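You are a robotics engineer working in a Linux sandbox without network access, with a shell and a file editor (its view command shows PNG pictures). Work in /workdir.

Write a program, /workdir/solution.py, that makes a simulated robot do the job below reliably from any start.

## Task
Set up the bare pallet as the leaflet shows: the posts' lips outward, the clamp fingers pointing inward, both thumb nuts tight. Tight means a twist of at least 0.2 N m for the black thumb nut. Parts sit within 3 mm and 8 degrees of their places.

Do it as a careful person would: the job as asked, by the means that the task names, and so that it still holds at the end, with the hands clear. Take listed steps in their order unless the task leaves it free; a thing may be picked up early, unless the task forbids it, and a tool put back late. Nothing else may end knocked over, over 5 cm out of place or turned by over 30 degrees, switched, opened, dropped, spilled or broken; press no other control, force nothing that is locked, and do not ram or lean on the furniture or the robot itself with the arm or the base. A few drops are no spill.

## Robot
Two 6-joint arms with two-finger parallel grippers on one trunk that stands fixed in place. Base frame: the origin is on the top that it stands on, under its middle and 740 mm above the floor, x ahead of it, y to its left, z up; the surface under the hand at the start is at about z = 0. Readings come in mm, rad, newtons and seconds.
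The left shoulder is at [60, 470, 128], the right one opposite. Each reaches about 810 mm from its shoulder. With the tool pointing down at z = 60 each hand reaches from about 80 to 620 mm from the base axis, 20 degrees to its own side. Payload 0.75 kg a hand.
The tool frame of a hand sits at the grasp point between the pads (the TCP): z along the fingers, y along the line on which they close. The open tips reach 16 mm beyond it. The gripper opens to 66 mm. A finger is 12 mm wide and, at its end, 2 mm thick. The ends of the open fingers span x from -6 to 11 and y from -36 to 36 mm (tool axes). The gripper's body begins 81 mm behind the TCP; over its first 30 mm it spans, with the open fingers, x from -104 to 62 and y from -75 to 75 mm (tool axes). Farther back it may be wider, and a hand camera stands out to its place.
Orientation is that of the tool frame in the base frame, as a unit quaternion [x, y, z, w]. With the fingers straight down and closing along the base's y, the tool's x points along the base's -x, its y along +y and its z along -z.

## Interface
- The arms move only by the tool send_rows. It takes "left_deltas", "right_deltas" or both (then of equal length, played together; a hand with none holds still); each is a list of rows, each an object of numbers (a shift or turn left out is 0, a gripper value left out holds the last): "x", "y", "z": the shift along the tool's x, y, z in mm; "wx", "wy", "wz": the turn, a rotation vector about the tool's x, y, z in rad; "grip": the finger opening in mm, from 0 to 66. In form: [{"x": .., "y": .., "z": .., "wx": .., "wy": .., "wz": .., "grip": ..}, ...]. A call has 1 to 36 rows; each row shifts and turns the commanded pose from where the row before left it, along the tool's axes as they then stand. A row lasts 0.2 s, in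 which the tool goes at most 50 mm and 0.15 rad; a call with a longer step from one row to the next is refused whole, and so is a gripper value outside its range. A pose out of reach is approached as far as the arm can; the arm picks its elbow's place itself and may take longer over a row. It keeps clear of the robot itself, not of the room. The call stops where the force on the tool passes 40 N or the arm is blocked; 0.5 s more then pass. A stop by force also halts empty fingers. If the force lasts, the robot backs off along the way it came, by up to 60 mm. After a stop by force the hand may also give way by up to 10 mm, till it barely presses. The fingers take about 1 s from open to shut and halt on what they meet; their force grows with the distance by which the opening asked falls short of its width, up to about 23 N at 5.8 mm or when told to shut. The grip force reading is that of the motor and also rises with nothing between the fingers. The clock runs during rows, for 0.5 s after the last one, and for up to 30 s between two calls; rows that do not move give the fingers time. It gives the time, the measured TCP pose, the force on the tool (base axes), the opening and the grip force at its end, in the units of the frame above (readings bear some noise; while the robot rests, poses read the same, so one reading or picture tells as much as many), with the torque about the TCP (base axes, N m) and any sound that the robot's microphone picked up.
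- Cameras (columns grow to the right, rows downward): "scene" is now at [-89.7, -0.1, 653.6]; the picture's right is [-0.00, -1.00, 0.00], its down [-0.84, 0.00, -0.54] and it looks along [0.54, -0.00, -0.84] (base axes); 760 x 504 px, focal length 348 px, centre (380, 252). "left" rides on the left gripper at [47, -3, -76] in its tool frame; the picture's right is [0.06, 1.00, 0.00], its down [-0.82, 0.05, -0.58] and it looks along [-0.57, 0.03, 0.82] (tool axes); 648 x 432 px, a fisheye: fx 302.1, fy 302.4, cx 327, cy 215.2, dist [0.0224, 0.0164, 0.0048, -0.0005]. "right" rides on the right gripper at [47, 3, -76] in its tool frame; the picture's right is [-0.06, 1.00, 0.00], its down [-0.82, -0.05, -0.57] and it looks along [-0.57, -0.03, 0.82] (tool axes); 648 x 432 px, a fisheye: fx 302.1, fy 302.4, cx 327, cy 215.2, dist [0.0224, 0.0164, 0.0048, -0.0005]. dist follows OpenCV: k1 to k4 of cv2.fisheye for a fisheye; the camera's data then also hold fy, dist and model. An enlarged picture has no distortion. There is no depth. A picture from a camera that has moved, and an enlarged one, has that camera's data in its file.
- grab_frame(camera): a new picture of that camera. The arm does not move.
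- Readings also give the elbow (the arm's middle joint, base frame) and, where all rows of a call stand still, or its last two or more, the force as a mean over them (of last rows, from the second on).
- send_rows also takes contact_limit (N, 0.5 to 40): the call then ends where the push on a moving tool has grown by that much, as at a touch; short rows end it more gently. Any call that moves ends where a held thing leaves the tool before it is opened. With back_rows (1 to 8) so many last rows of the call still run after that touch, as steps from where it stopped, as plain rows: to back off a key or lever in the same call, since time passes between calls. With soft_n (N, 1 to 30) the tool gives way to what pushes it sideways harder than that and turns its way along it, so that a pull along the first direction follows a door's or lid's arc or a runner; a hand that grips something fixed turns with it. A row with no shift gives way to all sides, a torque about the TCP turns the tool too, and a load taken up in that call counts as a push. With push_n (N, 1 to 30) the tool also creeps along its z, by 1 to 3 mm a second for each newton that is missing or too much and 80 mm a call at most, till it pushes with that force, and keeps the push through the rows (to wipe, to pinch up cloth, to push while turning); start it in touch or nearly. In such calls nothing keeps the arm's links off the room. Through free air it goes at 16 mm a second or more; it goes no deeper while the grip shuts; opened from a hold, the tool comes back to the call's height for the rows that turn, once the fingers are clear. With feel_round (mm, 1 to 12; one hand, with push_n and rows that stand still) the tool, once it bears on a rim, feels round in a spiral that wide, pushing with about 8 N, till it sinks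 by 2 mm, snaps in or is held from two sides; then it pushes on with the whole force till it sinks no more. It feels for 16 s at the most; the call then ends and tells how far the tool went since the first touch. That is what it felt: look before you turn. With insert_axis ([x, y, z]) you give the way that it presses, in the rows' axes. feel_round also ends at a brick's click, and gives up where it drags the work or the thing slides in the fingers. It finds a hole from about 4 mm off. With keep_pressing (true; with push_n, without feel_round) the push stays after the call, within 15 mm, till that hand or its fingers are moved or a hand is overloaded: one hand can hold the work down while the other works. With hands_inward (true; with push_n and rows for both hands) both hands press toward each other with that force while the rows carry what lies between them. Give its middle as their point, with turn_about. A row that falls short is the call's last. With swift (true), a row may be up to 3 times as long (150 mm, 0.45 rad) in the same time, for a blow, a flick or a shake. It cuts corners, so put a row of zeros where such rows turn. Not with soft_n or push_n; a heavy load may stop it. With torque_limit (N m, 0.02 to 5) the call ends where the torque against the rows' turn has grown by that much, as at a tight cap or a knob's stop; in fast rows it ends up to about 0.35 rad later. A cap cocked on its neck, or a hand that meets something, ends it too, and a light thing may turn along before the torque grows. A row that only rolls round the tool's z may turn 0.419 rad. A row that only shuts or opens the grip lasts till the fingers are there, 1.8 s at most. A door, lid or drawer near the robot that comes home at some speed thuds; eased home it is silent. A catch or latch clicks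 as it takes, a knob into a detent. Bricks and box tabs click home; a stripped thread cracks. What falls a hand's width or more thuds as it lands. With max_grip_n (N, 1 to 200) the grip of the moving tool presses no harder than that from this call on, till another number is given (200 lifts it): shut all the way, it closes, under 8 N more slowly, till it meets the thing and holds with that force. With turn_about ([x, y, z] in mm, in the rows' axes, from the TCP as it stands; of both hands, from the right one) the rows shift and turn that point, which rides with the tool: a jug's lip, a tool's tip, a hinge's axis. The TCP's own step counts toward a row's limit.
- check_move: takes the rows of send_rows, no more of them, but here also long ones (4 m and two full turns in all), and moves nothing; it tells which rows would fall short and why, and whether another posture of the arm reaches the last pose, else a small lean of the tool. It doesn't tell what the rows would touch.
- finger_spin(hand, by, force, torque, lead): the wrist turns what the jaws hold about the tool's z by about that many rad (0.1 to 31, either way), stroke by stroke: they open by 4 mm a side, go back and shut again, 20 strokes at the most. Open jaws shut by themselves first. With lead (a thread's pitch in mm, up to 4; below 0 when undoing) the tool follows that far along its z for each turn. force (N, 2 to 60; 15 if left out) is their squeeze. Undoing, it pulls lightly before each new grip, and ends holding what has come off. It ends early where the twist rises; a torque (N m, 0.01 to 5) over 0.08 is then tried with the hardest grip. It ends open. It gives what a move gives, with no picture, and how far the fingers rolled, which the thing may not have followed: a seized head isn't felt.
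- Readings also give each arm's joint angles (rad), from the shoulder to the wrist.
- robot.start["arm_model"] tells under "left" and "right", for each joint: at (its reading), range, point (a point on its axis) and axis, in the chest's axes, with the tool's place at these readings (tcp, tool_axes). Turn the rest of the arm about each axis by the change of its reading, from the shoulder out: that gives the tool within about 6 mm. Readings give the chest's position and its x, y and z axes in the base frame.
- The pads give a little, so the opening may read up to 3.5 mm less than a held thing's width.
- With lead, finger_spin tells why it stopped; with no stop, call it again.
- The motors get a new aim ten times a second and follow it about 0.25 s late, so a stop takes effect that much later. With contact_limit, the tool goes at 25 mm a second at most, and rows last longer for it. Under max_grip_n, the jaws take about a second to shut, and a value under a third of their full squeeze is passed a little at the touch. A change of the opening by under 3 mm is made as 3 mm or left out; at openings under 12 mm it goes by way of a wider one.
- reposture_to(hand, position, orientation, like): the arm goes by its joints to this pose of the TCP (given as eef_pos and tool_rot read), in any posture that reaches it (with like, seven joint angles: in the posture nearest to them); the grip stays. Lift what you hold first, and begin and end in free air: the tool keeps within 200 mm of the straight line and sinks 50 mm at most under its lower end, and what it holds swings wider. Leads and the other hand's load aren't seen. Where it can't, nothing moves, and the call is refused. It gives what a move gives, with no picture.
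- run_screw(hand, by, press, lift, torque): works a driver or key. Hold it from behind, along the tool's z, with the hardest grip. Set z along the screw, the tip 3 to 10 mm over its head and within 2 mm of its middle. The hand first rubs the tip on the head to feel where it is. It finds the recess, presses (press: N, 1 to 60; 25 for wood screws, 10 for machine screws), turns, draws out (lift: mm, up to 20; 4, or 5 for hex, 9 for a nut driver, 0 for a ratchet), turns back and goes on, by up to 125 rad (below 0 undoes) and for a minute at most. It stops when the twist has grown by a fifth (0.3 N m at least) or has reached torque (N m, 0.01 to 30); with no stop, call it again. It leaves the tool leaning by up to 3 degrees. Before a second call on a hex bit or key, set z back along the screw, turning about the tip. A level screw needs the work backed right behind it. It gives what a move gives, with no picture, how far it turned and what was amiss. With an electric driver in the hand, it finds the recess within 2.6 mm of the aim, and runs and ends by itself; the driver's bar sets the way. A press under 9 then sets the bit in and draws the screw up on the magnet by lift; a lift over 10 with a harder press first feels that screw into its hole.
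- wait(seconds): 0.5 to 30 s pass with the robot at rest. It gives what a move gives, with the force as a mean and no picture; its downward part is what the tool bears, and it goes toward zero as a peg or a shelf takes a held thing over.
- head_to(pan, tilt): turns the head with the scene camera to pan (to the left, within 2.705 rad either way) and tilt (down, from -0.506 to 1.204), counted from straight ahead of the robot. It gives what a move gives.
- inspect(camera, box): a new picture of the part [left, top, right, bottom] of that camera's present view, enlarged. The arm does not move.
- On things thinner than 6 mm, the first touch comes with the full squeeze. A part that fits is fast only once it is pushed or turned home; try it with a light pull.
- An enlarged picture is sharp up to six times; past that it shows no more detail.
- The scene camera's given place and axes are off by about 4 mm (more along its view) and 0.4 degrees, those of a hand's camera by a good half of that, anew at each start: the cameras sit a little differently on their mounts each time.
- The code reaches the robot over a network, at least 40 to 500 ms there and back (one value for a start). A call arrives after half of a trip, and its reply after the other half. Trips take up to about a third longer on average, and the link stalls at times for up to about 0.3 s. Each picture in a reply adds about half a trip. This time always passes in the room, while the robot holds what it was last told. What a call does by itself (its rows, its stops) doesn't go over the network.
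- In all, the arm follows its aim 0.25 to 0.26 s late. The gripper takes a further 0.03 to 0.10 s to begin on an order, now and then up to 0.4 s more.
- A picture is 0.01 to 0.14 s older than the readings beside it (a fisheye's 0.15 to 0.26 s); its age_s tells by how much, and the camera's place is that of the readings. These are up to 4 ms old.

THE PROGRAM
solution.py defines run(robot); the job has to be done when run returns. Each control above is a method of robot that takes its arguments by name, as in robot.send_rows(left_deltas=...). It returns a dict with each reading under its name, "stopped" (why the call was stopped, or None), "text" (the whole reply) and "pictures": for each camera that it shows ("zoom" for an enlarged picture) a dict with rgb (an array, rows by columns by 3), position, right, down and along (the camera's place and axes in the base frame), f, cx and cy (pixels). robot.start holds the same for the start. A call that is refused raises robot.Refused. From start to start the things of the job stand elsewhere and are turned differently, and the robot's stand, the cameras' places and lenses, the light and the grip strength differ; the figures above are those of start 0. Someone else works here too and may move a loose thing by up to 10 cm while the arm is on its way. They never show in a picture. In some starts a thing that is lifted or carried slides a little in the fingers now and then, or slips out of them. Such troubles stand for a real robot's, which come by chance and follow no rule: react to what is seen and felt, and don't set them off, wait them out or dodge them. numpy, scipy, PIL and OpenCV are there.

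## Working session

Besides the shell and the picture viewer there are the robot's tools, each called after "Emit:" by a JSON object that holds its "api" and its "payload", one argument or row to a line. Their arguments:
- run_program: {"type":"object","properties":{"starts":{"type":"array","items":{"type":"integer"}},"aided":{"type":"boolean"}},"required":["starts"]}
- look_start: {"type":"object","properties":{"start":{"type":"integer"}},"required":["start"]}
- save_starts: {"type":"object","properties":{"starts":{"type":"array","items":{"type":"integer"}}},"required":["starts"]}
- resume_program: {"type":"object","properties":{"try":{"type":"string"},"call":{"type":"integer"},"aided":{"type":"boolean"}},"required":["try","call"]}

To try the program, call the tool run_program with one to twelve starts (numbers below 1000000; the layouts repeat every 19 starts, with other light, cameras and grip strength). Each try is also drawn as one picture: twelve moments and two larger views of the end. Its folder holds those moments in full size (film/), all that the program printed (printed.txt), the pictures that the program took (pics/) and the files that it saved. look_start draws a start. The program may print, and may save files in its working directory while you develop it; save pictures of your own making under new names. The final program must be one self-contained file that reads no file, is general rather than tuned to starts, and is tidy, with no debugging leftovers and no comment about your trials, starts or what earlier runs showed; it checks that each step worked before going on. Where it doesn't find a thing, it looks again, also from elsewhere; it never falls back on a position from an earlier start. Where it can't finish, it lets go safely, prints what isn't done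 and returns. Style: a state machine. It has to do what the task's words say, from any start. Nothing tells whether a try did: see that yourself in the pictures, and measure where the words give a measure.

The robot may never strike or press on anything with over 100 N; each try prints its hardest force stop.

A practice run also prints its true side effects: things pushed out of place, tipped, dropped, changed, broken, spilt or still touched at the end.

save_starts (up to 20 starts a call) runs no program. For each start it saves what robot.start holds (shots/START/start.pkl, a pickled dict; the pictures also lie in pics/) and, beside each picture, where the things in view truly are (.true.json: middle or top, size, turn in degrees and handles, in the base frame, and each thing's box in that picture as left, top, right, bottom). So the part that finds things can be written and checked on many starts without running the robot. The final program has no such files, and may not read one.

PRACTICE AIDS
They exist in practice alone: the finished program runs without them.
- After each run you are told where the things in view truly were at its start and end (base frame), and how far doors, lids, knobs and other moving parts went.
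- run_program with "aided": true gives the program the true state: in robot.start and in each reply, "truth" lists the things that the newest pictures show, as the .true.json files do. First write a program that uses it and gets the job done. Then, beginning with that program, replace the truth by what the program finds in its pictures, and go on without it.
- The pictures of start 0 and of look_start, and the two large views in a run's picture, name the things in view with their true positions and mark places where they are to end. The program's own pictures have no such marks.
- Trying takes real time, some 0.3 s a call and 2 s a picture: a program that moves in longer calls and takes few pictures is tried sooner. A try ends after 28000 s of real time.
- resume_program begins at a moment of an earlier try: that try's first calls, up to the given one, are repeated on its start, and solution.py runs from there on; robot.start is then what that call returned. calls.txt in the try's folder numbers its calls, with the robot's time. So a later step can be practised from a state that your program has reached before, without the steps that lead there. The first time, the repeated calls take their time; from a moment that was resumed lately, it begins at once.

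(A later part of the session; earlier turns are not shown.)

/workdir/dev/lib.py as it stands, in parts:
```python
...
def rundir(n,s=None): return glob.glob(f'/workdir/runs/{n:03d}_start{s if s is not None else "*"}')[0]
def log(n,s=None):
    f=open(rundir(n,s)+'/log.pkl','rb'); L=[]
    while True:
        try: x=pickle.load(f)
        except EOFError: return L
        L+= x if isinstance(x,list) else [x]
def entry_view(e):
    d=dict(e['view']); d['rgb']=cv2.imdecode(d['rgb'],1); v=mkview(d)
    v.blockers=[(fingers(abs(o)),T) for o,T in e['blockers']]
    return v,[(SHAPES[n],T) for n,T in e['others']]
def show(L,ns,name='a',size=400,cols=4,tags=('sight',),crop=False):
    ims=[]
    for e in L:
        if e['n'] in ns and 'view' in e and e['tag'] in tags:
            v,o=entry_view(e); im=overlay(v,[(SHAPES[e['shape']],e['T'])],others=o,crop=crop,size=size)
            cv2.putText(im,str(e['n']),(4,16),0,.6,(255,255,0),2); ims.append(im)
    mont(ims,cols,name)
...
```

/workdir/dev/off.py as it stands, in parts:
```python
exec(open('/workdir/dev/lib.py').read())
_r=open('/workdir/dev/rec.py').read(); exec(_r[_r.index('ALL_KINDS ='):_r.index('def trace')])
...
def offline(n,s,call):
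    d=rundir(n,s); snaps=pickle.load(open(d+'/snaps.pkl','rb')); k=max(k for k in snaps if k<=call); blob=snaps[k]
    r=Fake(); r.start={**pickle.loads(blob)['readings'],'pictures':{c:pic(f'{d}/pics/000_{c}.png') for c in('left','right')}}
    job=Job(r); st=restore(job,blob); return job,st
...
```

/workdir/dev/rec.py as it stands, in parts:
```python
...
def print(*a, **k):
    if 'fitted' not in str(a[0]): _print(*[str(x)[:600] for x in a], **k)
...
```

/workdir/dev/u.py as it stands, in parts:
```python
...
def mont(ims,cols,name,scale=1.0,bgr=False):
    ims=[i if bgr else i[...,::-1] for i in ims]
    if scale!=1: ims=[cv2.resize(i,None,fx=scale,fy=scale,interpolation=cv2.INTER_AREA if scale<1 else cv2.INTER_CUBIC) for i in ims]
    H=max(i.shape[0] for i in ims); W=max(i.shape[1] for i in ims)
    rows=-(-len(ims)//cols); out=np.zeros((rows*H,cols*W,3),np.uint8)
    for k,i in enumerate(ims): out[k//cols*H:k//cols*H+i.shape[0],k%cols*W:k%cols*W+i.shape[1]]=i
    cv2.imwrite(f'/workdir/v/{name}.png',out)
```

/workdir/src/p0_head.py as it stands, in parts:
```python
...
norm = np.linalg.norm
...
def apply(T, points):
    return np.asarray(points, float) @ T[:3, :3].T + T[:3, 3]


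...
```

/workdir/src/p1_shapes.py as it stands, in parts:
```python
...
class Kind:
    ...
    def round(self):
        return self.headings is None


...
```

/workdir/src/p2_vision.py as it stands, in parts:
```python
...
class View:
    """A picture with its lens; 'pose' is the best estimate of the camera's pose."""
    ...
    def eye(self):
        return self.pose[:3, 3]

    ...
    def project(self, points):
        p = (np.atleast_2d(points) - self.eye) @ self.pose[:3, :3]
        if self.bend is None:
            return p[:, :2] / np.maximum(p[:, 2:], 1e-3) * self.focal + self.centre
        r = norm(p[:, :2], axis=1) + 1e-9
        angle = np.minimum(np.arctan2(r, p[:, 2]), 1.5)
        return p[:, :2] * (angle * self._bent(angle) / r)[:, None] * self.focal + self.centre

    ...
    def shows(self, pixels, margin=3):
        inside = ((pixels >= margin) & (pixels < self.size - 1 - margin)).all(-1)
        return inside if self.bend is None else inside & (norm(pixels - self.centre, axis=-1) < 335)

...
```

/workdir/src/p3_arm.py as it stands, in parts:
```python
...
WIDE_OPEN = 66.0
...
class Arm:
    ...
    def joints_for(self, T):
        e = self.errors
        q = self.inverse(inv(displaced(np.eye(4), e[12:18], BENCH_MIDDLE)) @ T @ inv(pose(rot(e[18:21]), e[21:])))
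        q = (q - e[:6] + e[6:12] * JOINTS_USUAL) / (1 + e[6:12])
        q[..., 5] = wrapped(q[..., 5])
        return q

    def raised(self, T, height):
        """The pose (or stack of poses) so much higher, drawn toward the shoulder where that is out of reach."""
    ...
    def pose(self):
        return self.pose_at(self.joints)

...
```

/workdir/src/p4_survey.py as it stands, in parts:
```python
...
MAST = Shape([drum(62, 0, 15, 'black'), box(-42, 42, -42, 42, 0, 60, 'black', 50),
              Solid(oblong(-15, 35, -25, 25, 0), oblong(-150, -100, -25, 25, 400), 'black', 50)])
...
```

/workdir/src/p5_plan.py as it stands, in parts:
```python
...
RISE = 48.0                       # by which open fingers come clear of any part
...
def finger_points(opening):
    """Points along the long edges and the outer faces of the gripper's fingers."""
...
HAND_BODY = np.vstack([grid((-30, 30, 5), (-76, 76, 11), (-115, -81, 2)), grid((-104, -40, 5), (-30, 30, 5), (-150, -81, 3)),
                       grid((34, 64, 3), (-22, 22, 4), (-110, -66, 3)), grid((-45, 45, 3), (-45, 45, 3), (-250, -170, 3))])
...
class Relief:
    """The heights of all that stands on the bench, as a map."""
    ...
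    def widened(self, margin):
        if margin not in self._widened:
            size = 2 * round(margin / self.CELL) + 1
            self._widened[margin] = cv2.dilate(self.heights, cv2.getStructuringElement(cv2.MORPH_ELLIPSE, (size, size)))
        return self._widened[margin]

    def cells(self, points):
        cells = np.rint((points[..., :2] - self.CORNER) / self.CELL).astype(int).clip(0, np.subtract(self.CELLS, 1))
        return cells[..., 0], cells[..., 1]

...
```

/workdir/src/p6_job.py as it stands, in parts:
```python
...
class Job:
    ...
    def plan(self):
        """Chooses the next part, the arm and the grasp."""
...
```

Emit:
{"api": "run_program", "payload": {
  "starts": [51,52,54,55,39,41],
  "aided": true
}}

```text
start 51: the program ran to its end; ended at 1038 s after 545 calls; force stops 0; side effects: none; picture: runs/026_start51/film.png
truly, at the start (base frame, mm): tall corner post middle [477.0, 405.0, 37.0], turned 39.0 degrees; tall corner post middle [561.0, 357.0, 37.0], turned 163.0 degrees; short corner post middle [52.0, 177.0, 28.0], turned -1.0 degrees; short corner post middle [608.0, 256.0, 28.0], turned 40.0 degrees; rest pad middle [264.0, 136.0, 21.0], turned 178.0 degrees; locating pin middle [331.0, 336.0, 38.0], turned -90.0 degrees; rest pad middle [204.0, 368.0, 21.0], turned -133.0 degrees; locating pin middle [331.0, 274.0, 38.0], turned -90.0 degrees; spacer sleeve middle [163.0, 141.0, 18.0], turned -18.0 degrees; clamp finger middle [419.0, -432.0, 6.0], turned 80.0 degrees; spacer sleeve middle [231.0, -198.0, 18.0], turned 82.0 degrees; clamp finger middle [423.0, -264.0, 6.0], turned -34.0 degrees; black thumb nut middle [522.0, -152.0, 8.0], turned -172.0 degrees; black thumb nut middle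 [154.0, -332.0, 8.0], turned -153.0 degrees; pin block middle [300.0, 305.0, 11.0], turned -90.0 degrees; bare pallet middle [390.0, 10.0, 47.0], turned -90.0 degrees
truly, at the end (base frame, mm): tall corner post middle [426.0, 641.0, 13.0], turned 114.0 degrees; tall corner post middle [338.0, 170.0, 53.0], turned -90.0 degrees; short corner post middle [52.0, 177.0, 28.0], turned -1.0 degrees; short corner post middle [608.0, 256.0, 28.0], turned 40.0 degrees; rest pad middle [390.0, 105.0, 37.0], turned 154.0 degrees; locating pin middle [332.0, 110.0, 48.0], turned -110.0 degrees; rest pad middle [390.0, -15.0, 37.0], turned 176.0 degrees; locating pin middle [448.0, -10.0, 44.0], turned -136.0 degrees; spacer sleeve middle [163.0, 141.0, 18.0], turned -18.0 degrees; clamp finger middle [419.0, -432.0, 6.0], turned 80.0 degrees; spacer sleeve middle [231.0, -198.0, 18.0], turned 82.0 degrees; clamp finger middle [423.0, -264.0, 6.0], turned -34.0 degrees; black thumb nut middle [522.0, -152.0, 8.0], turned -172.0 degrees; black thumb nut middle [154.0, -332.0, 8.0], turned -153.0 degrees; pin block middle [300.0, 305.0, 11.0], turned -90.0 degrees; post block middle [455.0, 305.0, 11.0], turned -90.0 degrees
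carry: the held thing left the tool
carry: the held thing left the tool
carry: the held thing left the tool
carry: the held thing left the tool
carry: the held thing left the tool
search: a tall post is nowhere to be seen
search: a tall post is nowhere to be seen
search: a tall post is nowhere to be seen
search: a tall post is nowhere to be seen
Not done: tall post, short post, spacer sleeve, clamp finger, thumb nut
real 1024 cpu 239 mem 574

start 52: the program ran to its end; ended at 791 s after 591 calls; force stops 0; side effects: none; picture: runs/026_start52/film.png
truly, at the start (base frame, mm): tall corner post middle [57.0, 164.0, 37.0], turned 29.0 degrees; tall corner post middle [518.0, 74.0, 37.0], turned 153.0 degrees; short corner post middle [103.0, 336.0, 28.0], turned -68.0 degrees; short corner post middle [224.0, 193.0, 28.0], turned -141.0 degrees; rest pad middle [361.0, 448.0, 21.0], turned 156.0 degrees; locating pin middle [309.0, 330.0, 38.0], turned -93.0 degrees; rest pad middle [246.0, 90.0, 21.0], turned 123.0 degrees; locating pin middle [305.0, 268.0, 38.0], turned -93.0 degrees; spacer sleeve middle [534.0, -50.0, 18.0], turned 86.0 degrees; clamp finger middle [255.0, -231.0, 6.0], turned -10.0 degrees; spacer sleeve middle [184.0, -342.0, 18.0], turned -57.0 degrees; clamp finger middle [246.0, -40.0, 6.0], turned 173.0 degrees; black thumb nut middle [313.0, -285.0, 8.0], turned -15.0 degrees; black thumb nut middle [534.0, -236.0, 8.0], turned -166.0 degrees; bare pallet middle [390.0, 10.0, 47.0], turned -90.0 degrees; pin block middle [276.0, 301.0, 11.0], turned -93.0 degrees
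truly, at the end (base frame, mm): tall corner post middle [57.0, 164.0, 37.0], turned 29.0 degrees; tall corner post middle [518.0, 74.0, 37.0], turned 153.0 degrees; short corner post middle [103.0, 336.0, 28.0], turned -68.0 degrees; short corner post middle [224.0, 193.0, 28.0], turned -141.0 degrees; rest pad middle [390.0, -15.0, 37.0], turned 116.0 degrees; locating pin middle [332.0, 110.0, 48.0], turned 176.0 degrees; rest pad middle [390.0, 105.0, 37.0], turned 135.0 degrees; locating pin middle [347.0, 245.0, 7.0], turned -46.0 degrees; spacer sleeve middle [534.0, -50.0, 18.0], turned 86.0 degrees; clamp finger middle [255.0, -231.0, 6.0], turned -10.0 degrees; spacer sleeve middle [184.0, -342.0, 18.0], turned -57.0 degrees; clamp finger middle [246.0, -40.0, 6.0], turned 173.0 degrees; black thumb nut middle [313.0, -285.0, 8.0], turned -15.0 degrees; black thumb nut middle [534.0, -236.0, 8.0], turned -166.0 degrees; pin block middle [276.0, 301.0, 11.0], turned -93.0 degrees; post block middle [455.0, 305.0, 11.0], turned -90.0 degrees
carry: the held thing left the tool
plan: no hand can get at the locating pin
plan: no hand can get at the locating pin
plan: no hand can get at the locating pin
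plan: no hand can get at the locating pin
plan: no hand can get at the locating pin
plan: no hand can get at the locating pin
plan: no hand can get at the locating pin
plan: no hand can get at the locating pin
plan: no hand can get at the locating pin
plan: no hand can get at the locating pin
plan: no hand can get at the locating pin
plan: no hand can get at the locating pin
plan: no hand can get at the locating pin
plan: no hand can get at the locating pin
plan: no hand can get at the locating pin
plan: no hand can get at the locating pin
Not done: locating pin, tall post, short post, spacer sleeve, clamp finger, thumb nut
real 920 cpu 243 mem 570

start 54: the program ran to its end; ended at 2014 s after 568 calls; force stops 0; side effects: none; picture: runs/026_start54/film.png
truly, at the start (base frame, mm): tall corner post middle [477.0, 58.0, 37.0], turned -160.0 degrees; tall corner post middle [577.0, 313.0, 37.0], turned -120.0 degrees; short corner post middle [135.0, -10.0, 28.0], turned -45.0 degrees; short corner post middle [271.0, 362.0, 28.0], turned -54.0 degrees; rest pad middle [458.0, 445.0, 21.0], turned -18.0 degrees; locating pin middle [169.0, 248.0, 38.0], turned -98.0 degrees; rest pad middle [159.0, 334.0, 21.0], turned -145.0 degrees; locating pin middle [161.0, 186.0, 38.0], turned -98.0 degrees; spacer sleeve middle [354.0, -243.0, 18.0], turned -16.0 degrees; clamp finger middle [170.0, -261.0, 6.0], turned -123.0 degrees; spacer sleeve middle [200.0, -148.0, 18.0], turned 97.0 degrees; clamp finger middle [264.0, -316.0, 6.0], turned -179.0 degrees; black thumb nut middle [492.0, -275.0, 8.0], turned -41.0 degrees; black thumb nut middle [469.0, -362.0, 8.0], turned 38.0 degrees; bare pallet middle [340.0, 10.0, 47.0], turned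 -90.0 degrees; post block middle [405.0, 305.0, 11.0], turned -90.0 degrees
truly, at the end (base frame, mm): tall corner post middle [392.0, 170.0, 53.0], turned -90.0 degrees; tall corner post middle [288.0, 170.0, 53.0], turned -90.0 degrees; short corner post middle [103.0, 55.0, 13.0], turned -47.0 degrees; short corner post middle [288.0, -65.0, 44.0], turned 90.0 degrees; rest pad middle [340.0, -15.0, 37.0], turned 147.0 degrees; locating pin middle [282.0, 110.0, 48.0], turned -89.0 degrees; rest pad middle [340.0, 105.0, 37.0], turned -143.0 degrees; locating pin middle [398.0, -10.0, 48.0], turned -80.0 degrees; spacer sleeve middle [354.0, -243.0, 18.0], turned -16.0 degrees; clamp finger middle [170.0, -261.0, 6.0], turned -123.0 degrees; spacer sleeve middle [200.0, -148.0, 18.0], turned 97.0 degrees; clamp finger middle [264.0, -316.0, 6.0], turned -179.0 degrees; black thumb nut middle [492.0, -275.0, 8.0], turned -41.0 degrees; black thumb nut middle [469.0, -362.0, 8.0], turned 38.0 degrees; post block middle [405.0, 305.0, 11.0], turned -90.0 degrees; pin block middle [135.0, 221.0, 11.0], turned -98.0 degrees
carry: the held thing left the tool
carry: the held thing left the tool
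carry: the held thing left the tool
carry: the held thing left the tool
approach: there is no clear way for the hand
approach: there is no clear way for the hand
approach: there is no clear way for the hand
approach: there is no clear way for the hand
approach: there is no clear way for the hand
approach: there is no clear way for the hand
approach: there is no clear way for the hand
approach: there is no clear way for the hand
approach: there is no clear way for the hand
approach: there is no clear way for the hand
approach: there is no clear way for the hand
approach: there is no clear way for the hand
approach: there is no clear way for the hand
approach: there is no clear way for the hand
approach: there is no clear way for the hand
approach: there is no clear way for the hand
approach: there is no clear way for the hand
Not done: short post, spacer sleeve, clamp finger, thumb nut
real 2708 cpu 1485 mem 372

start 55: the program ran to its end; ended at 1146 s after 653 calls; force stops 0; side effects: none; picture: runs/026_start55/film.png
truly, at the start (base frame, mm): tall corner post middle [494.0, 116.0, 37.0], turned 152.0 degrees; tall corner post middle [213.0, 214.0, 37.0], turned -77.0 degrees; short corner post middle [560.0, 362.0, 28.0], turned 151.0 degrees; short corner post middle [348.0, 481.0, 28.0], turned 31.0 degrees; rest pad middle [570.0, 441.0, 21.0], turned 7.0 degrees; locating pin middle [269.0, 419.0, 38.0], turned -82.0 degrees; rest pad middle [122.0, 213.0, 21.0], turned 95.0 degrees; locating pin middle [278.0, 358.0, 38.0], turned -82.0 degrees; spacer sleeve middle [346.0, -202.0, 18.0], turned 28.0 degrees; clamp finger middle [569.0, -334.0, 6.0], turned -109.0 degrees; spacer sleeve middle [384.0, -334.0, 18.0], turned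 -128.0 degrees; clamp finger middle [103.0, -75.0, 6.0], turned 27.0 degrees; black thumb nut middle [155.0, 39.0, 8.0], turned -19.0 degrees; black thumb nut middle [495.0, -163.0, 8.0], turned -7.0 degrees; post block middle [405.0, 355.0, 11.0], turned -90.0 degrees; bare pallet middle [340.0, 60.0, 47.0], turned -90.0 degrees
truly, at the end (base frame, mm): tall corner post middle [288.0, 220.0, 53.0], turned -90.0 degrees; tall corner post middle [392.0, 220.0, 53.0], turned -90.0 degrees; short corner post middle [392.0, -15.0, 44.0], turned 91.0 degrees; short corner post middle [288.0, -15.0, 44.0], turned 90.0 degrees; rest pad middle [340.0, 155.0, 37.0], turned -39.0 degrees; locating pin middle [398.0, 40.0, 48.0], turned 16.0 degrees; rest pad middle [340.0, 36.0, 37.0], turned 36.0 degrees; locating pin middle [282.0, 160.0, 48.0], turned -108.0 degrees; spacer sleeve middle [280.0, 95.0, 50.0], turned 42.0 degrees; clamp finger middle [569.0, -334.0, 6.0], turned -109.0 degrees; spacer sleeve middle [400.0, 95.0, 50.0], turned 40.0 degrees; clamp finger middle [103.0, -75.0, 6.0], turned 27.0 degrees; black thumb nut middle [155.0, 39.0, 8.0], turned -19.0 degrees; black thumb nut middle [495.0, -163.0, 8.0], turned -7.0 degrees; pin block middle [242.0, 384.0, 11.0], turned -82.0 degrees; post block middle [405.0, 355.0, 11.0], turned -90.0 degrees
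carry: the held thing left the tool
carry: the held thing left the tool
carry: the held thing left the tool
carry: the held thing left the tool
approach: there is no clear way for the hand
approach: there is no clear way for the hand
approach: there is no clear way for the hand
approach: there is no clear way for the hand
approach: there is no clear way for the hand
approach: there is no clear way for the hand
approach: there is no clear way for the hand
approach: there is no clear way for the hand
approach: there is no clear way for the hand
approach: there is no clear way for the hand
approach: there is no clear way for the hand
approach: there is no clear way for the hand
approach: there is no clear way for the hand
approach: there is no clear way for the hand
approach: there is no clear way for the hand
approach: there is no clear way for the hand
approach: there is no clear way for the hand
Not done: clamp finger, thumb nut
real 1179 cpu 212 mem 375

start 39: the program ran to its end; ended at 1293 s after 645 calls; force stops 0; side effects: none; picture: runs/026_start39/film.png
truly, at the start (base frame, mm): tall corner post middle [542.0, 189.0, 37.0], turned -44.0 degrees; tall corner post middle [179.0, 184.0, 37.0], turned 145.0 degrees; short corner post middle [581.0, 250.0, 28.0], turned -125.0 degrees; short corner post middle [530.0, -54.0, 28.0], turned 73.0 degrees; rest pad middle [227.0, 282.0, 21.0], turned -3.0 degrees; locating pin middle [331.0, 336.0, 38.0], turned -90.0 degrees; rest pad middle [238.0, 113.0, 21.0], turned 56.0 degrees; locating pin middle [331.0, 274.0, 38.0], turned -90.0 degrees; spacer sleeve middle [273.0, -308.0, 18.0], turned -19.0 degrees; clamp finger middle [133.0, -91.0, 6.0], turned -52.0 degrees; spacer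 sleeve middle [554.0, -413.0, 18.0], turned 20.0 degrees; clamp finger middle [348.0, -375.0, 6.0], turned -159.0 degrees; black thumb nut middle [427.0, -220.0, 8.0], turned 141.0 degrees; black thumb nut middle [235.0, -143.0, 8.0], turned 117.0 degrees; bare pallet middle [390.0, 10.0, 47.0], turned -90.0 degrees; pin block middle [300.0, 305.0, 11.0], turned -90.0 degrees
truly, at the end (base frame, mm): tall corner post middle [442.0, 170.0, 53.0], turned -90.0 degrees; tall corner post middle [338.0, 170.0, 53.0], turned -90.0 degrees; short corner post middle [318.0, -40.0, 60.0], turned 120.0 degrees; short corner post middle [442.0, -65.0, 44.0], turned 90.0 degrees; rest pad middle [390.0, -15.0, 37.0], turned 161.0 degrees; locating pin middle [448.0, -10.0, 48.0], turned -119.0 degrees; rest pad middle [390.0, 105.0, 37.0], turned 72.0 degrees; locating pin middle [332.0, 110.0, 48.0], turned -99.0 degrees; spacer sleeve middle [273.0, -308.0, 18.0], turned -19.0 degrees; clamp finger middle [133.0, -91.0, 6.0], turned -52.0 degrees; spacer sleeve middle [554.0, -413.0, 18.0], turned 20.0 degrees; clamp finger middle [348.0, -375.0, 6.0], turned -159.0 degrees; black thumb nut middle [427.0, -220.0, 8.0], turned 141.0 degrees; black thumb nut middle [235.0, -143.0, 8.0], turned 117.0 degrees; pin block middle [300.0, 305.0, 11.0], turned -90.0 degrees; post block middle [455.0, 305.0, 11.0], turned -90.0 degrees
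carry: the held thing left the tool
carry: the held thing left the tool
carry: the held thing left the tool
carry: the held thing left the tool
approach: the tall post is not where it was seen
carry: the held thing left the tool
carry: the held thing left the tool
approach: the short post is not between the fingers
approach: the short post is not where it was seen
approach: the short post is not where it was seen
approach: the short post is not where it was seen
approach: the short post is not where it was seen
approach: the short post is not where it was seen
approach: the short post is not where it was seen
approach: the short post is not where it was seen
approach: the short post is not where it was seen
approach: the short post is not where it was seen
approach: the short post is not where it was seen
approach: the short post is not where it was seen
approach: the short post is not where it was seen
Not done: short post, spacer sleeve, clamp finger, thumb nut
real 1099 cpu 140 mem 380

start 41: the program ran to its end; ended at 383 s after 224 calls; force stops 0; side effects: none; picture: runs/026_start41/film.png
truly, at the start (base frame, mm): tall corner post middle [290.0, 456.0, 37.0], turned 4.0 degrees; tall corner post middle [120.0, 61.0, 37.0], turned -76.0 degrees; short corner post middle [289.0, 228.0, 28.0], turned 6.0 degrees; short corner post middle [429.0, 139.0, 28.0], turned -82.0 degrees; rest pad middle [64.0, 48.0, 21.0], turned 178.0 degrees; locating pin middle [203.0, 303.0, 38.0], turned -99.0 degrees; rest pad middle [199.0, 387.0, 21.0], turned -3.0 degrees; locating pin middle [194.0, 241.0, 38.0], turned -99.0 degrees; spacer sleeve middle [336.0, -220.0, 18.0], turned -71.0 degrees; clamp finger middle [6.0, -261.0, 6.0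], turned 107.0 degrees; spacer sleeve middle [399.0, -314.0, 18.0], turned 59.0 degrees; clamp finger middle [102.0, -145.0, 6.0], turned 39.0 degrees; black thumb nut middle [136.0, 0.0, 8.0], turned 147.0 degrees; black thumb nut middle [427.0, -146.0, 8.0], turned -80.0 degrees; post block middle [355.0, 305.0, 11.0], turned -90.0 degrees; pin block middle [168.0, 277.0, 11.0], turned -99.0 degrees
truly, at the end (base frame, mm): tall corner post middle [290.0, 456.0, 37.0], turned 4.0 degrees; tall corner post middle [120.0, 61.0, 37.0], turned -76.0 degrees; short corner post middle [289.0, 228.0, 28.0], turned 6.0 degrees; short corner post middle [429.0, 139.0, 28.0], turned -82.0 degrees; rest pad middle [290.0, -15.0, 37.0], turned -130.0 degrees; locating pin middle [203.0, 303.0, 38.0], turned -99.0 degrees; rest pad middle [245.0, 220.0, 21.0], turned -62.0 degrees; locating pin middle [194.0, 241.0, 38.0], turned -99.0 degrees; spacer sleeve middle [336.0, -220.0, 18.0], turned -71.0 degrees; clamp finger middle [6.0, -261.0, 6.0], turned 107.0 degrees; spacer sleeve middle [399.0, -314.0, 18.0], turned 59.0 degrees; clamp finger middle [102.0, -145.0, 6.0], turned 39.0 degrees; black thumb nut middle [136.0, 0.0, 8.0], turned 147.0 degrees; black thumb nut middle [427.0, -146.0, 8.0], turned -80.0 degrees; post block middle [355.0, 305.0, 11.0], turned -90.0 degrees; pin block middle [168.0, 277.0, 11.0], turned -99.0 degrees
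carry: the held thing left the tool
carry: the held thing left the tool
plan: no hand can get at the rest pad
plan: no hand can get at the rest pad
plan: no hand can get at the rest pad
plan: no hand can get at the rest pad
plan: no hand can get at the rest pad
plan: no hand can get at the rest pad
plan: no hand can get at the rest pad
plan: no hand can get at the rest pad
plan: no hand can get at the rest pad
plan: no hand can get at the rest pad
plan: no hand can get at the rest pad
plan: no hand can get at the rest pad
plan: no hand can get at the rest pad
plan: no hand can get at the rest pad
Not done: rest pad, locating pin, tall post, short post, spacer sleeve, clamp finger, thumb nut
real 412 cpu 55 mem 369
```

```bash
cd /workdir/dev; cat off.py; for s in 51 52 54 55 39 41; do echo "== $s"; grep -A9 DROP ../runs/026_start$s/trace.txt | grep -E "DROP|plan" | cut -c1-150 | head -14; done; ls ../runs/026_start51/film | head -20; cat > h6.py <<'EOF'
exec(open('/workdir/dev/lib.py').read())
import sys
ims=[]
for s in sys.argv[2:]:
    d=rundir(int(sys.argv[1]),int(s)); f=sorted(glob.glob(d+'/film/*'))
    im=cv2.imread([x for x in f if 'end' not in x][-1])[...,::-1].copy(); cv2.putText(im,s,(4,20),0,.7,(255,255,0),2); ims.append(im[:400])
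mont(ims,2,'a',1.2)
EOF
python3 h6.py 26 51 52 54 55 39 41
```

```text
exec(open('/workdir/dev/lib.py').read())
_r=open('/workdir/dev/rec.py').read(); exec(_r[_r.index('ALL_KINDS ='):_r.index('def trace')])
class Fake:
    Refused=Exception
def offline(n,s,call):
    d=rundir(n,s); snaps=pickle.load(open(d+'/snaps.pkl','rb')); k=max(k for k in snaps if k<=call); blob=snaps[k]
    r=Fake(); r.start={**pickle.loads(blob)['readings'],'pictures':{c:pic(f'{d}/pics/000_{c}.png') for c in('left','right')}}
    job=Job(r); st=restore(job,blob); return job,st
def topview(bench,name='a',extra=()):
    R=Relief(bench); h=R.heights[100:560,80:680]; im=cv2.applyColorMap(np.clip(h*2.5,0,255).astype('u1'),cv2.COLORMAP_TURBO)
    im=cv2.resize(im[::-1,::-1],None,fx=1.6,fy=1.6); cv2.imwrite(f'/workdir/v/{name}.png',im)
== 51
45 95 DROP rest pad 2 [284.4, 130.4, 171.1]
54 102 plan rest pad [210.7 363.2  16. ] up 1.00 left cost 2.3 tilt 10 11
64 131 DROP rest pad 25 [386.2, 110.1, 168.0]
73 138 plan rest pad [252.6 102.3  14. ] up -0.00 left cost 9.1 tilt 40 11
216 422 DROP locating pin 8 [423.2, 92.4, 191.5]
255 485 DROP locating pin 29 [153.5, -164.8, 37.5]
333 612 DROP tall post 6 [465.7, 353.3, 186.8]
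342 618 plan tall post [569.  348.7  15.6] up 1.00 left cost 1.1 tilt 1 11
== 52
109 206 DROP locating pin 3 [322.6, 218.4, 173.1]
118 212 plan locating pin [312.  331.7  21.9] up 1.00 left cost 1.0 tilt 0 11
== 54
45 156 DROP rest pad 1 [461.1, 444.7, 169.4]
54 162 plan rest pad [159.6 332.3  15.9] up 1.00 left cost 2.3 tilt 5 11
123 410 DROP rest pad 11 [307.0, -179.0, 106.6]
133 423 plan rest pad [ 333.3 -391.9   14. ] up -0.00 right cost 20.1 tilt 0 11
289 933 DROP tall post 2 [471.5, 67.3, 190.7]
298 941 plan tall post [503.6  42.3  12.7] up -0.00 left cost 35.8 tilt 25 11
332 1090 DROP tall post 12 [198.7, -166.0, 198.5]
341 1100 plan tall post [156.9  -2.2  12.5] up 0.00 left cost 31.6 tilt 0 11
== 55
45 105 DROP rest pad 6 [242.0, 161.4, 174.6]
54 111 plan rest pad [556.9 443.3  15.9] up 1.00 left cost 1.0 tilt 0 11
119 258 DROP rest pad 24 [337.1, 33.6, 146.2]
128 266 plan rest pad [247.3  30.9  58. ] up -1.00 right cost 26.7 tilt 50 11
301 628 DROP tall post 19 [131.9, 257.1, 177.4]
310 634 plan tall post [  5.4 260.1  12.6] up -0.01 left cost 20.3 tilt 40 11
480 944 DROP spacer sleeve 9 [315.8, -131.9, 162.6]
489 950 plan spacer sleeve [ 406.7 -280.    10. ] up 0.00 right cost 16.3 tilt 40 11
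== 39
78 162 DROP rest pad 22 [392.2, -13.8, 141.3]
87 170 plan rest pad [305.6 -58.9  45.9] up -0.00 right cost 7.7 tilt 45 11
99 228 DROP rest pad 15 [355.3, -42.0, 169.0]
108 235 plan rest pad [563.  -26.8  26. ] up -1.00 left cost 60.9 tilt 40 11
274 554 DROP tall post 3 [516.1, 186.7, 182.3]
283 560 plan tall post [547.4 142.2  12.6] up 0.01 left cost 25.4 tilt 10 11
297 602 DROP tall post 4 [435.3, 113.5, 167.1]
306 610 plan tall post [517.3 135.4  12.9] up -0.00 left cost 33.5 tilt 10 11
407 836 DROP short post 12 [495.1, 105.6, 153.3]
416 843 plan short post [534.5 -58.9  15.8] up 1.00 right cost 2.6 tilt 25 11
482 977 DROP short post 18 [337.2, -55.9, 168.2]
491 985 plan short post [333.9 -45.6  31.9] up 1.00 right cost 1.0 tilt 0 11
== 41
45 109 DROP rest pad 8 [292.5, 204.5, 190.4]
54 116 plan rest pad [57.9 53.3 15.9] up 1.00 left cost 9.3 tilt 30 11
64 147 DROP rest pad 4 [141.8, 55.6, 154.7]
73 155 plan rest pad [ 86.3 -35.1  14. ] up -0.01 right cost 30.0 tilt 25 11
00_0s.png
01_39s.png
02_88s.png
03_119s.png
04_161s.png
05_202s.png
06_322s.png
07_403s.png
08_513s.png
09_639s.png
10_893s.png
11_1038s.png
```

View /workdir/v/a.png

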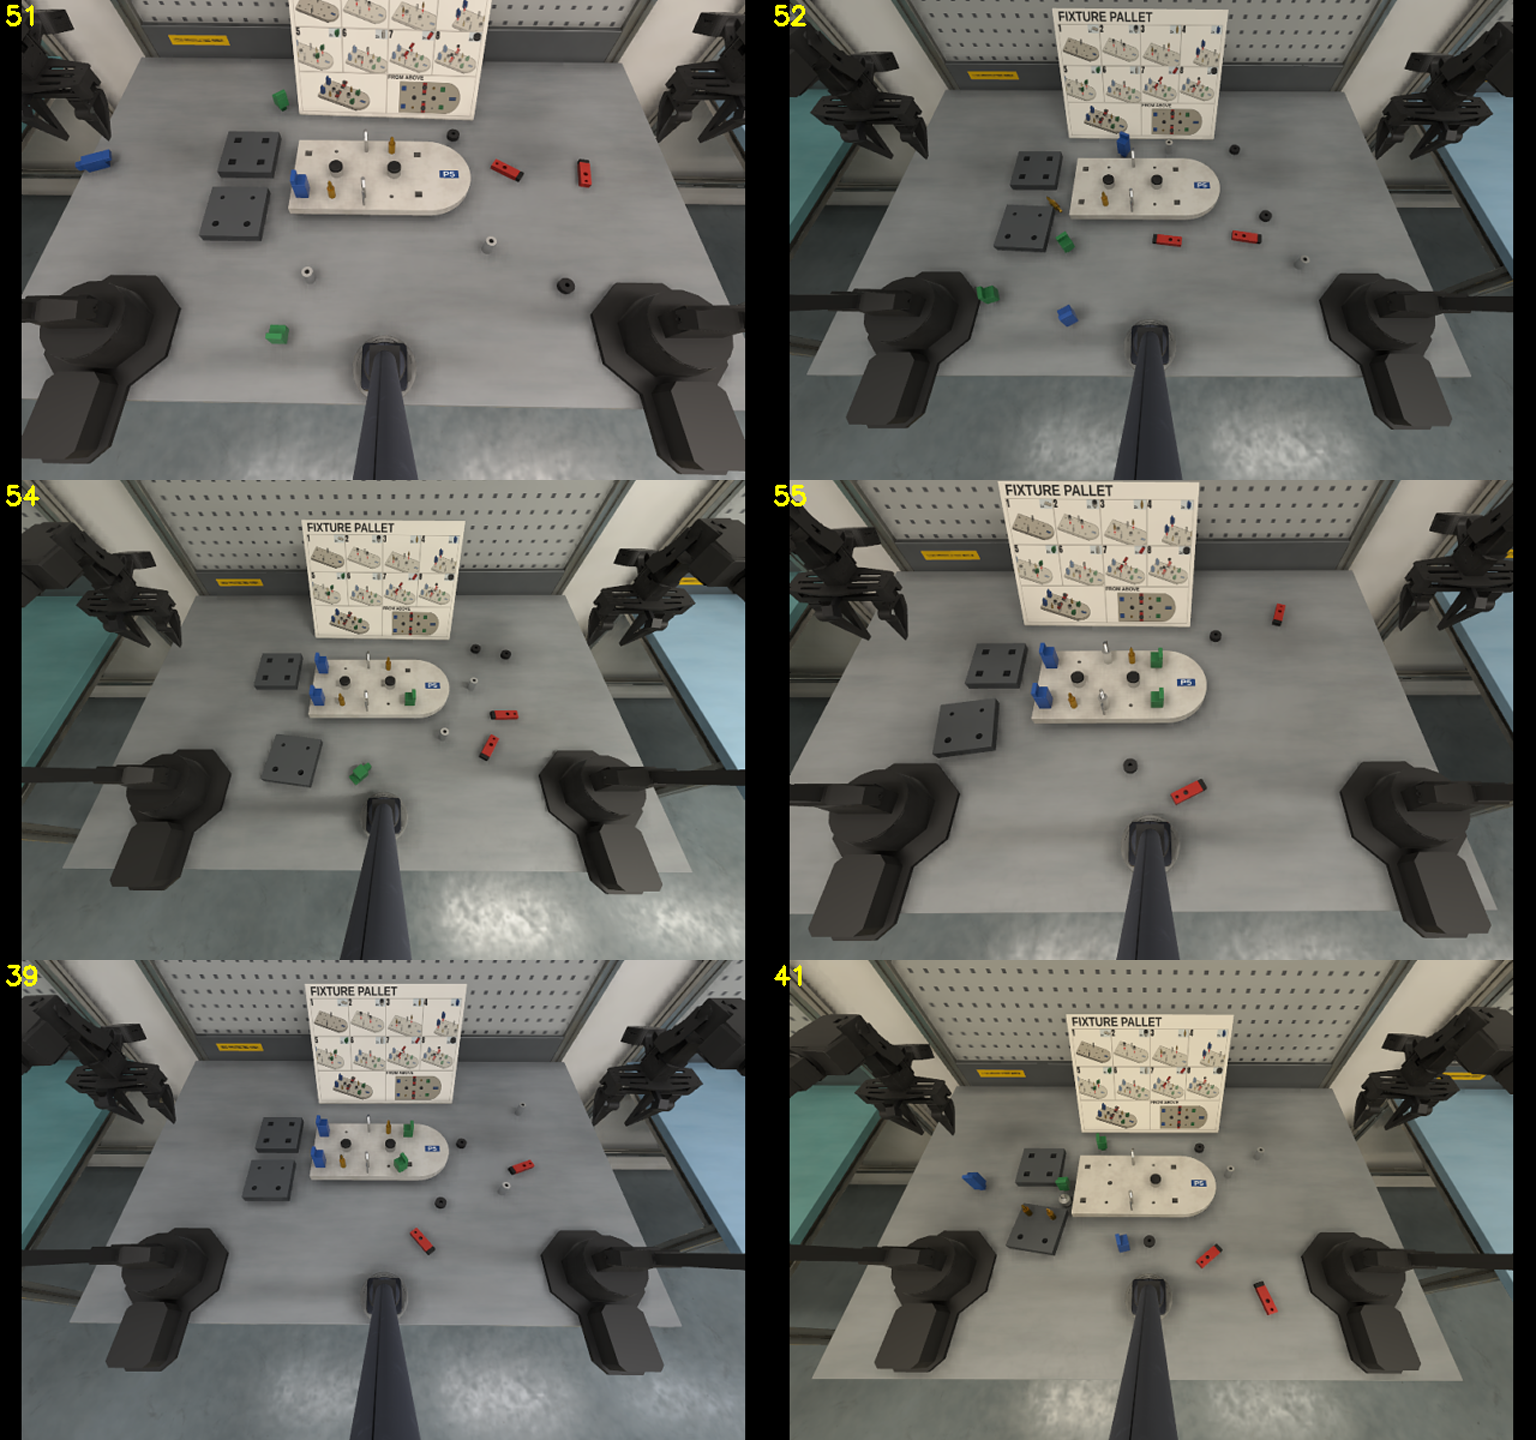

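```bash
cd /workdir/dev; tail -32 ../runs/026_start55/trace.txt | grep -E "plan|TROUBLE" | head -3; cat > h7.py <<'EOF'
exec(open('/workdir/dev/off.py').read())
import sys
for s in (55,54):
    job,st=offline(26,s,9999); job.thing.held=None
    t=time.time(); job.plan(); print('plan s',time.time()-t)
    arm=job.arm; hand=job.thing.pose@job.grasp; T=arm.raised(hand,max(RISE,102-hand[2,3])); R=Relief(job.bench)
    print(s,arm.name,hand[:3,3],'x',hand[:3,0],'z',hand[:3,2],arm.joints_for(hand))
    points=np.vstack([finger_points(WIDE_OPEN),HAND_BODY])
    for h in (0,50,100,150,200):
        H=arm.raised(hand,h); P=apply(H,points); bad=R.widened(7)[R.cells(P)]+15>P[:,2]
        print(h,bad.sum(),points[bad][:2].tolist(),P[bad][:2].round().tolist())
EOF
python3 h7.py; sed -n '/^216 /,/^300 /p' ../runs/026_start51/trace.txt | grep -v -E "pallet True|== (SURVEY|PLAN)" | cut -c1-150 | head -70
```

```text
625 1122 plan clamp finger [ 88.  -67.8  -0.1] up 1.00 left cost 4.3 tilt 5 11
625 1122 TROUBLE there is no clear way for the hand
632 1128 plan clamp finger [ 88.  -67.8  -0.1] up 1.00 left cost 4.3 tilt 5 11
plan s 4.0632734298706055
55 left [ 91.76 -75.65  18.52] x [-0.45  0.89  0.09] z [-0.03  0.08 -1.  ] [1.48 0.88 0.87 0.01 1.49 0.36]
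0 51 [[-5.5, -41.35, 3.0], [-5.5, -33.7, 3.0]] [[57.0, -99.0, 15.0], [64.0, -95.0, 15.0]]
50 0 [] []
100 0 [] []
150 2 [[64.0, -22.0, -88.0], [64.0, -22.0, -66.0]] [[45.0, -18.0, 261.0], [44.0, -16.0, 240.0]]
200 6 [[30.0, -39.0, -64.0], [30.0, -39.0, -64.0]] [[42.0, -29.0, 284.0], [42.0, -29.0, 284.0]]
plan s 1.963183879852295
54 left [99.09 57.08 21.46] x [-0.41  0.48 -0.77] z [ 0.52 -0.57 -0.64] [ 1.77  0.27  2.29 -1.6   0.69  2.37]
0 82 [[-15.0, -65.0, -64.0], [-15.0, -65.0, -64.0]] [[23.0, 43.0, 73.0], [23.0, 43.0, 73.0]]
50 4 [[-17.0, -63.0, -44.0], [-17.0, -63.0, -44.0]] [[36.0, 32.0, 112.0], [36.0, 32.0, 112.0]]
100 2 [[-17.0, -63.0, -44.0], [-17.0, -63.0, -44.0]] [[36.0, 32.0, 162.0], [36.0, 32.0, 162.0]]
150 2 [[-17.0, -63.0, -44.0], [-17.0, -63.0, -44.0]] [[36.0, 32.0, 212.0], [36.0, 32.0, 212.0]]
200 2 [[-17.0, -63.0, -44.0], [-17.0, -63.0, -44.0]] [[36.0, 32.0, 262.0], [36.0, 32.0, 262.0]]
216 422 DROP locating pin 8 [423.2, 92.4, 191.5]
216 422 TROUBLE the held thing left the tool
216 422 == RECOVER left locating pin
225 429 survey True [393.2  42.7] -90.66 missing ['locating pin']
225 429 == SEARCH left locating pin
239 440 handsearch 1
241 445 handsearch 1
243 449 handsearch 1
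245 453 handsearch 0
245 453 plan locating pin [429.2 141.7  39.5] up -0.00 left cost 15.8 tilt 35 11
245 453 == APPROACH left locating pin
248 466 sight 0.61 [-6.9  0.4 -1.1 -0.7 -0.3 -5.1]
250 471 sight 0.59 [ 0.  -0.8 -0.4 -1.1 -0.3  0.1]
250 471 off [ 0.7 -1.2  1.9]
250 471 == GRIP left locating pin
251 472 grip 13.7 30.3
253 475 sight 0.57 [ 0.4  0.1 -1.  -0.   1.1  0. ]
253 475 == CARRY left locating pin
253 475 place [ 132.   -193.86    7.5 ] False tilt 34 [1.32 0.89 0.98 0.53 0.89 2.08]
255 485 DROP locating pin 29 [153.5, -164.8, 37.5]
255 485 TROUBLE the held thing left the tool
255 485 == RECOVER left locating pin
265 498 survey True [393.2  42.7] -90.66 missing ['locating pin']
265 498 == SEARCH left locating pin
279 509 handsearch 1
281 513 handsearch 1
283 516 handsearch 1
285 519 handsearch 1
287 523 handsearch 1
289 527 handsearch 1
292 538 handsearch 0
292 538 plan locating pin [ 130.1 -177.7    7.4] up 0.00 right cost 10.2 tilt 40 11
292 538 == APPROACH right locating pin
294 545 sight 0.60 [-0.1  0.4 -1.7 -1.2  0.9 -0.4]
296 551 sight 0.53 [-0.4 -0.3 -0.1 -0.   0.1  0. ]
296 551 off [ 0.1 -0.3  1.7]
296 551 == GRIP right locating pin
297 552 grip 13.7 30.2
299 555 sight 0.58 [ 0.4 -0.  -2.1 -0.1 -0.8  0.2]
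299 555 == CARRY right locating pin
299 555 place [450.55 -17.97  32.  ] True tilt 49 [ 0.59  0.75  1.23  1.05  1.05 -1.68]
301 562 sight 0.53 [ 0.  -0.  -0.1  0.1 -0.2 -0.1]
303 568 == ALIGN right locating pin
306 570 sight 0.56 [-0.  -0.  -0.   0.1 -0.1 -0.1]
307 570 align [ 0.4  1.6  4.9  0.4 -0.8 -0.2] 1.8 0.9 [-3.1 10.4 -3.4  0.1  8.6  0.9]
309 574 sight 0.54 [-0.  -0.   0.   0.1  0.1 -0. ]
310 574 align [ 0.   0.1  0.6 -0.  -0.1 -0.1] 0.1 0.1 [-3.2 12.1 -5.  -0.8 10.   0.1]
310 574 == INSERT right locating pin
312 578 sight 0.56 [-0.1  0.1  0.1 -0.1  0.3  0.1]
312 578 insert 6 [-0.1  0.5  2.   0.1  0.5 -0.1] [-1.7, -4.9, 7.6] None
312 578 == RELEASE right locating pin
317 585 sight 0.66 [-0.1  0.4  2.1 -0.1 -0.  -0.7]
317 585 seated 0.4 2.1 0.1
324 591 survey True [393.2  42.7] -90.66 missing []
324 591 plan tall post [484.5 396.8  15.9] up 1.00 left cost 0.0 tilt 1 11
324 591 == APPROACH left tall post
326 598 sight 0.95 0.65 0.52 0.65 [-0.3  1.  -1.7 -0.   0.9  1.7]
328 604 sight 0.93 [ 0.  -0.2  0.5  0.  -0.   0. ]
328 604 off [ 1.1  0.4 -1.1]
328 604 == GRIP left tall post
329 606 grip 25.1 29.6
331 608 sight 0.93 [-0.3  0.6  0.1 -1.   0.  -0. ]
331 608 == CARRY left tall post
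331 608 place [342.62 163.26  32.  ] True tilt 1 [ 0.82  0.28  1.72  0.02  1.14 -0.8 ]
332 611 SOUND ['heard: thud']
333 612 DROP tall post 6 [465.7, 353.3, 186.8]
333 612 TROUBLE the held thing left the tool
333 612 == RECOVER left tall post
342 618 survey True [393.2  42.7] -90.66 missing ['tall post']
342 618 plan tall post [569.  348.7  15.6] up 1.00 left cost 1.1 tilt 1 11
```

```bash
cd /workdir/dev; cat > h8.py <<'EOF'
exec(open('/workdir/dev/lib.py').read())
L=log(26,51); show(L,[248,250,253,294,296,299,312,317],'a',size=480,cols=4,crop=True)
EOF
python3 h8.py
```

```text
(no output)
```

View /workdir/v/a.png

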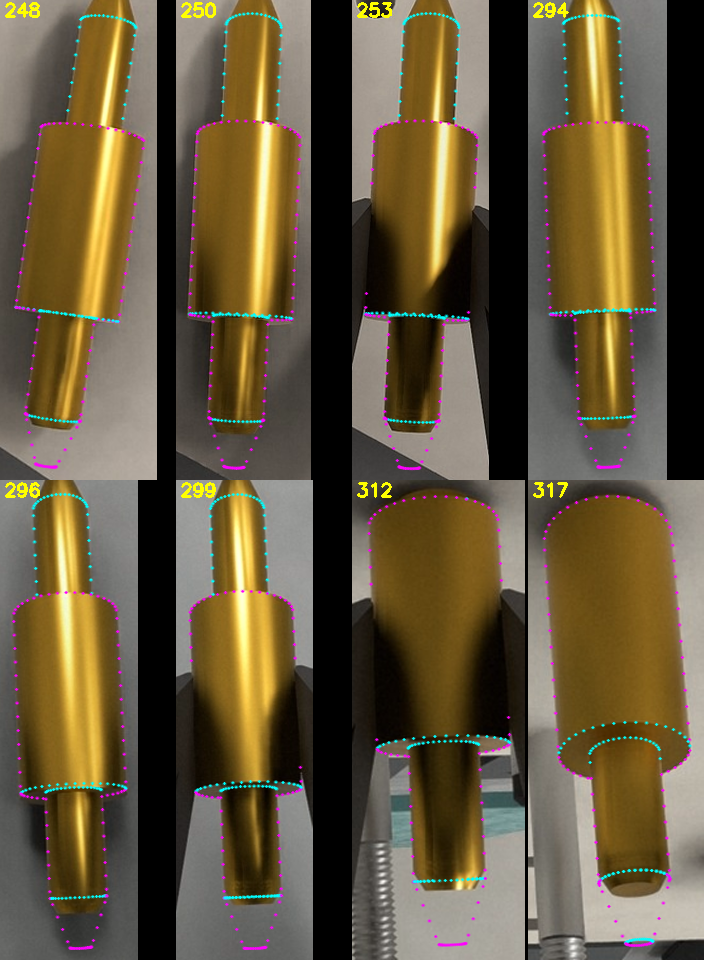

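```bash
cd /workdir/dev; cat > h9.py <<'EOF'
exec(open('/workdir/dev/lib.py').read())
ims=[]
for n,s in ((26,51),(26,55),(25,49)):
    c=[]
    for e in log(n,s):
        if 'view' in e and e['view']['bend'] is not None:
            d=e['view']; v=View.__new__(View); v.pose=d['pose']; v.focal=d['focal']; v.centre=d['centre']; v.bend=d['bend']; v.size=np.array([648,432])
            P=np.array([[10-135*z/400,0,z] for z in range(0,400,40)]); ok=v.shows(v.project(P))&(((P-v.eye)@v.pose[:3,2])>30)
            c.append((ok.sum()*(0.3+abs(v.eye[1])/norm(v.eye[:2])),e))
    for sc,e in sorted(c,key=lambda x:-x[0])[:2]:
        v,o=entry_view(e); im=np.clip(v.rgb*1.5,0,255).astype('u1').copy()
        for so in MAST.solids:
            p=v.project(so.samples[:,:3]) 
            C=so.corners; k=so.count
            for i in range(k):
                for a,b in ((C[i],C[(i+1)%k]),(C[k+i],C[k+(i+1)%k]))+(((C[i],C[k+i]),) if k<9 else ()):
                    for q in v.project(np.linspace(a,b,12 if k<9 else 1)): cv2.circle(im,(int(q[0]),int(q[1])),1,(255,0,255),-1)
        print(s,e['n'],v.eye,sc); ims.append(im)
mont(ims,3,'a')
EOF
python3 h9.py
```

```text
51 84 [477.98 149.97 162.66] 5.993636279325454
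51 86 [477.47 148.97 105.23] 5.978438224754406
55 182 [390.86 -33.35  95.54] 3.8501714879463034
55 176 [392.32 -30.67  88.05] 3.779373354218511
49 275 [ 236.36 -210.79  222.03] 3.862333993676768
49 277 [ 234.65 -209.61  169.23] 2.898556930775294
```

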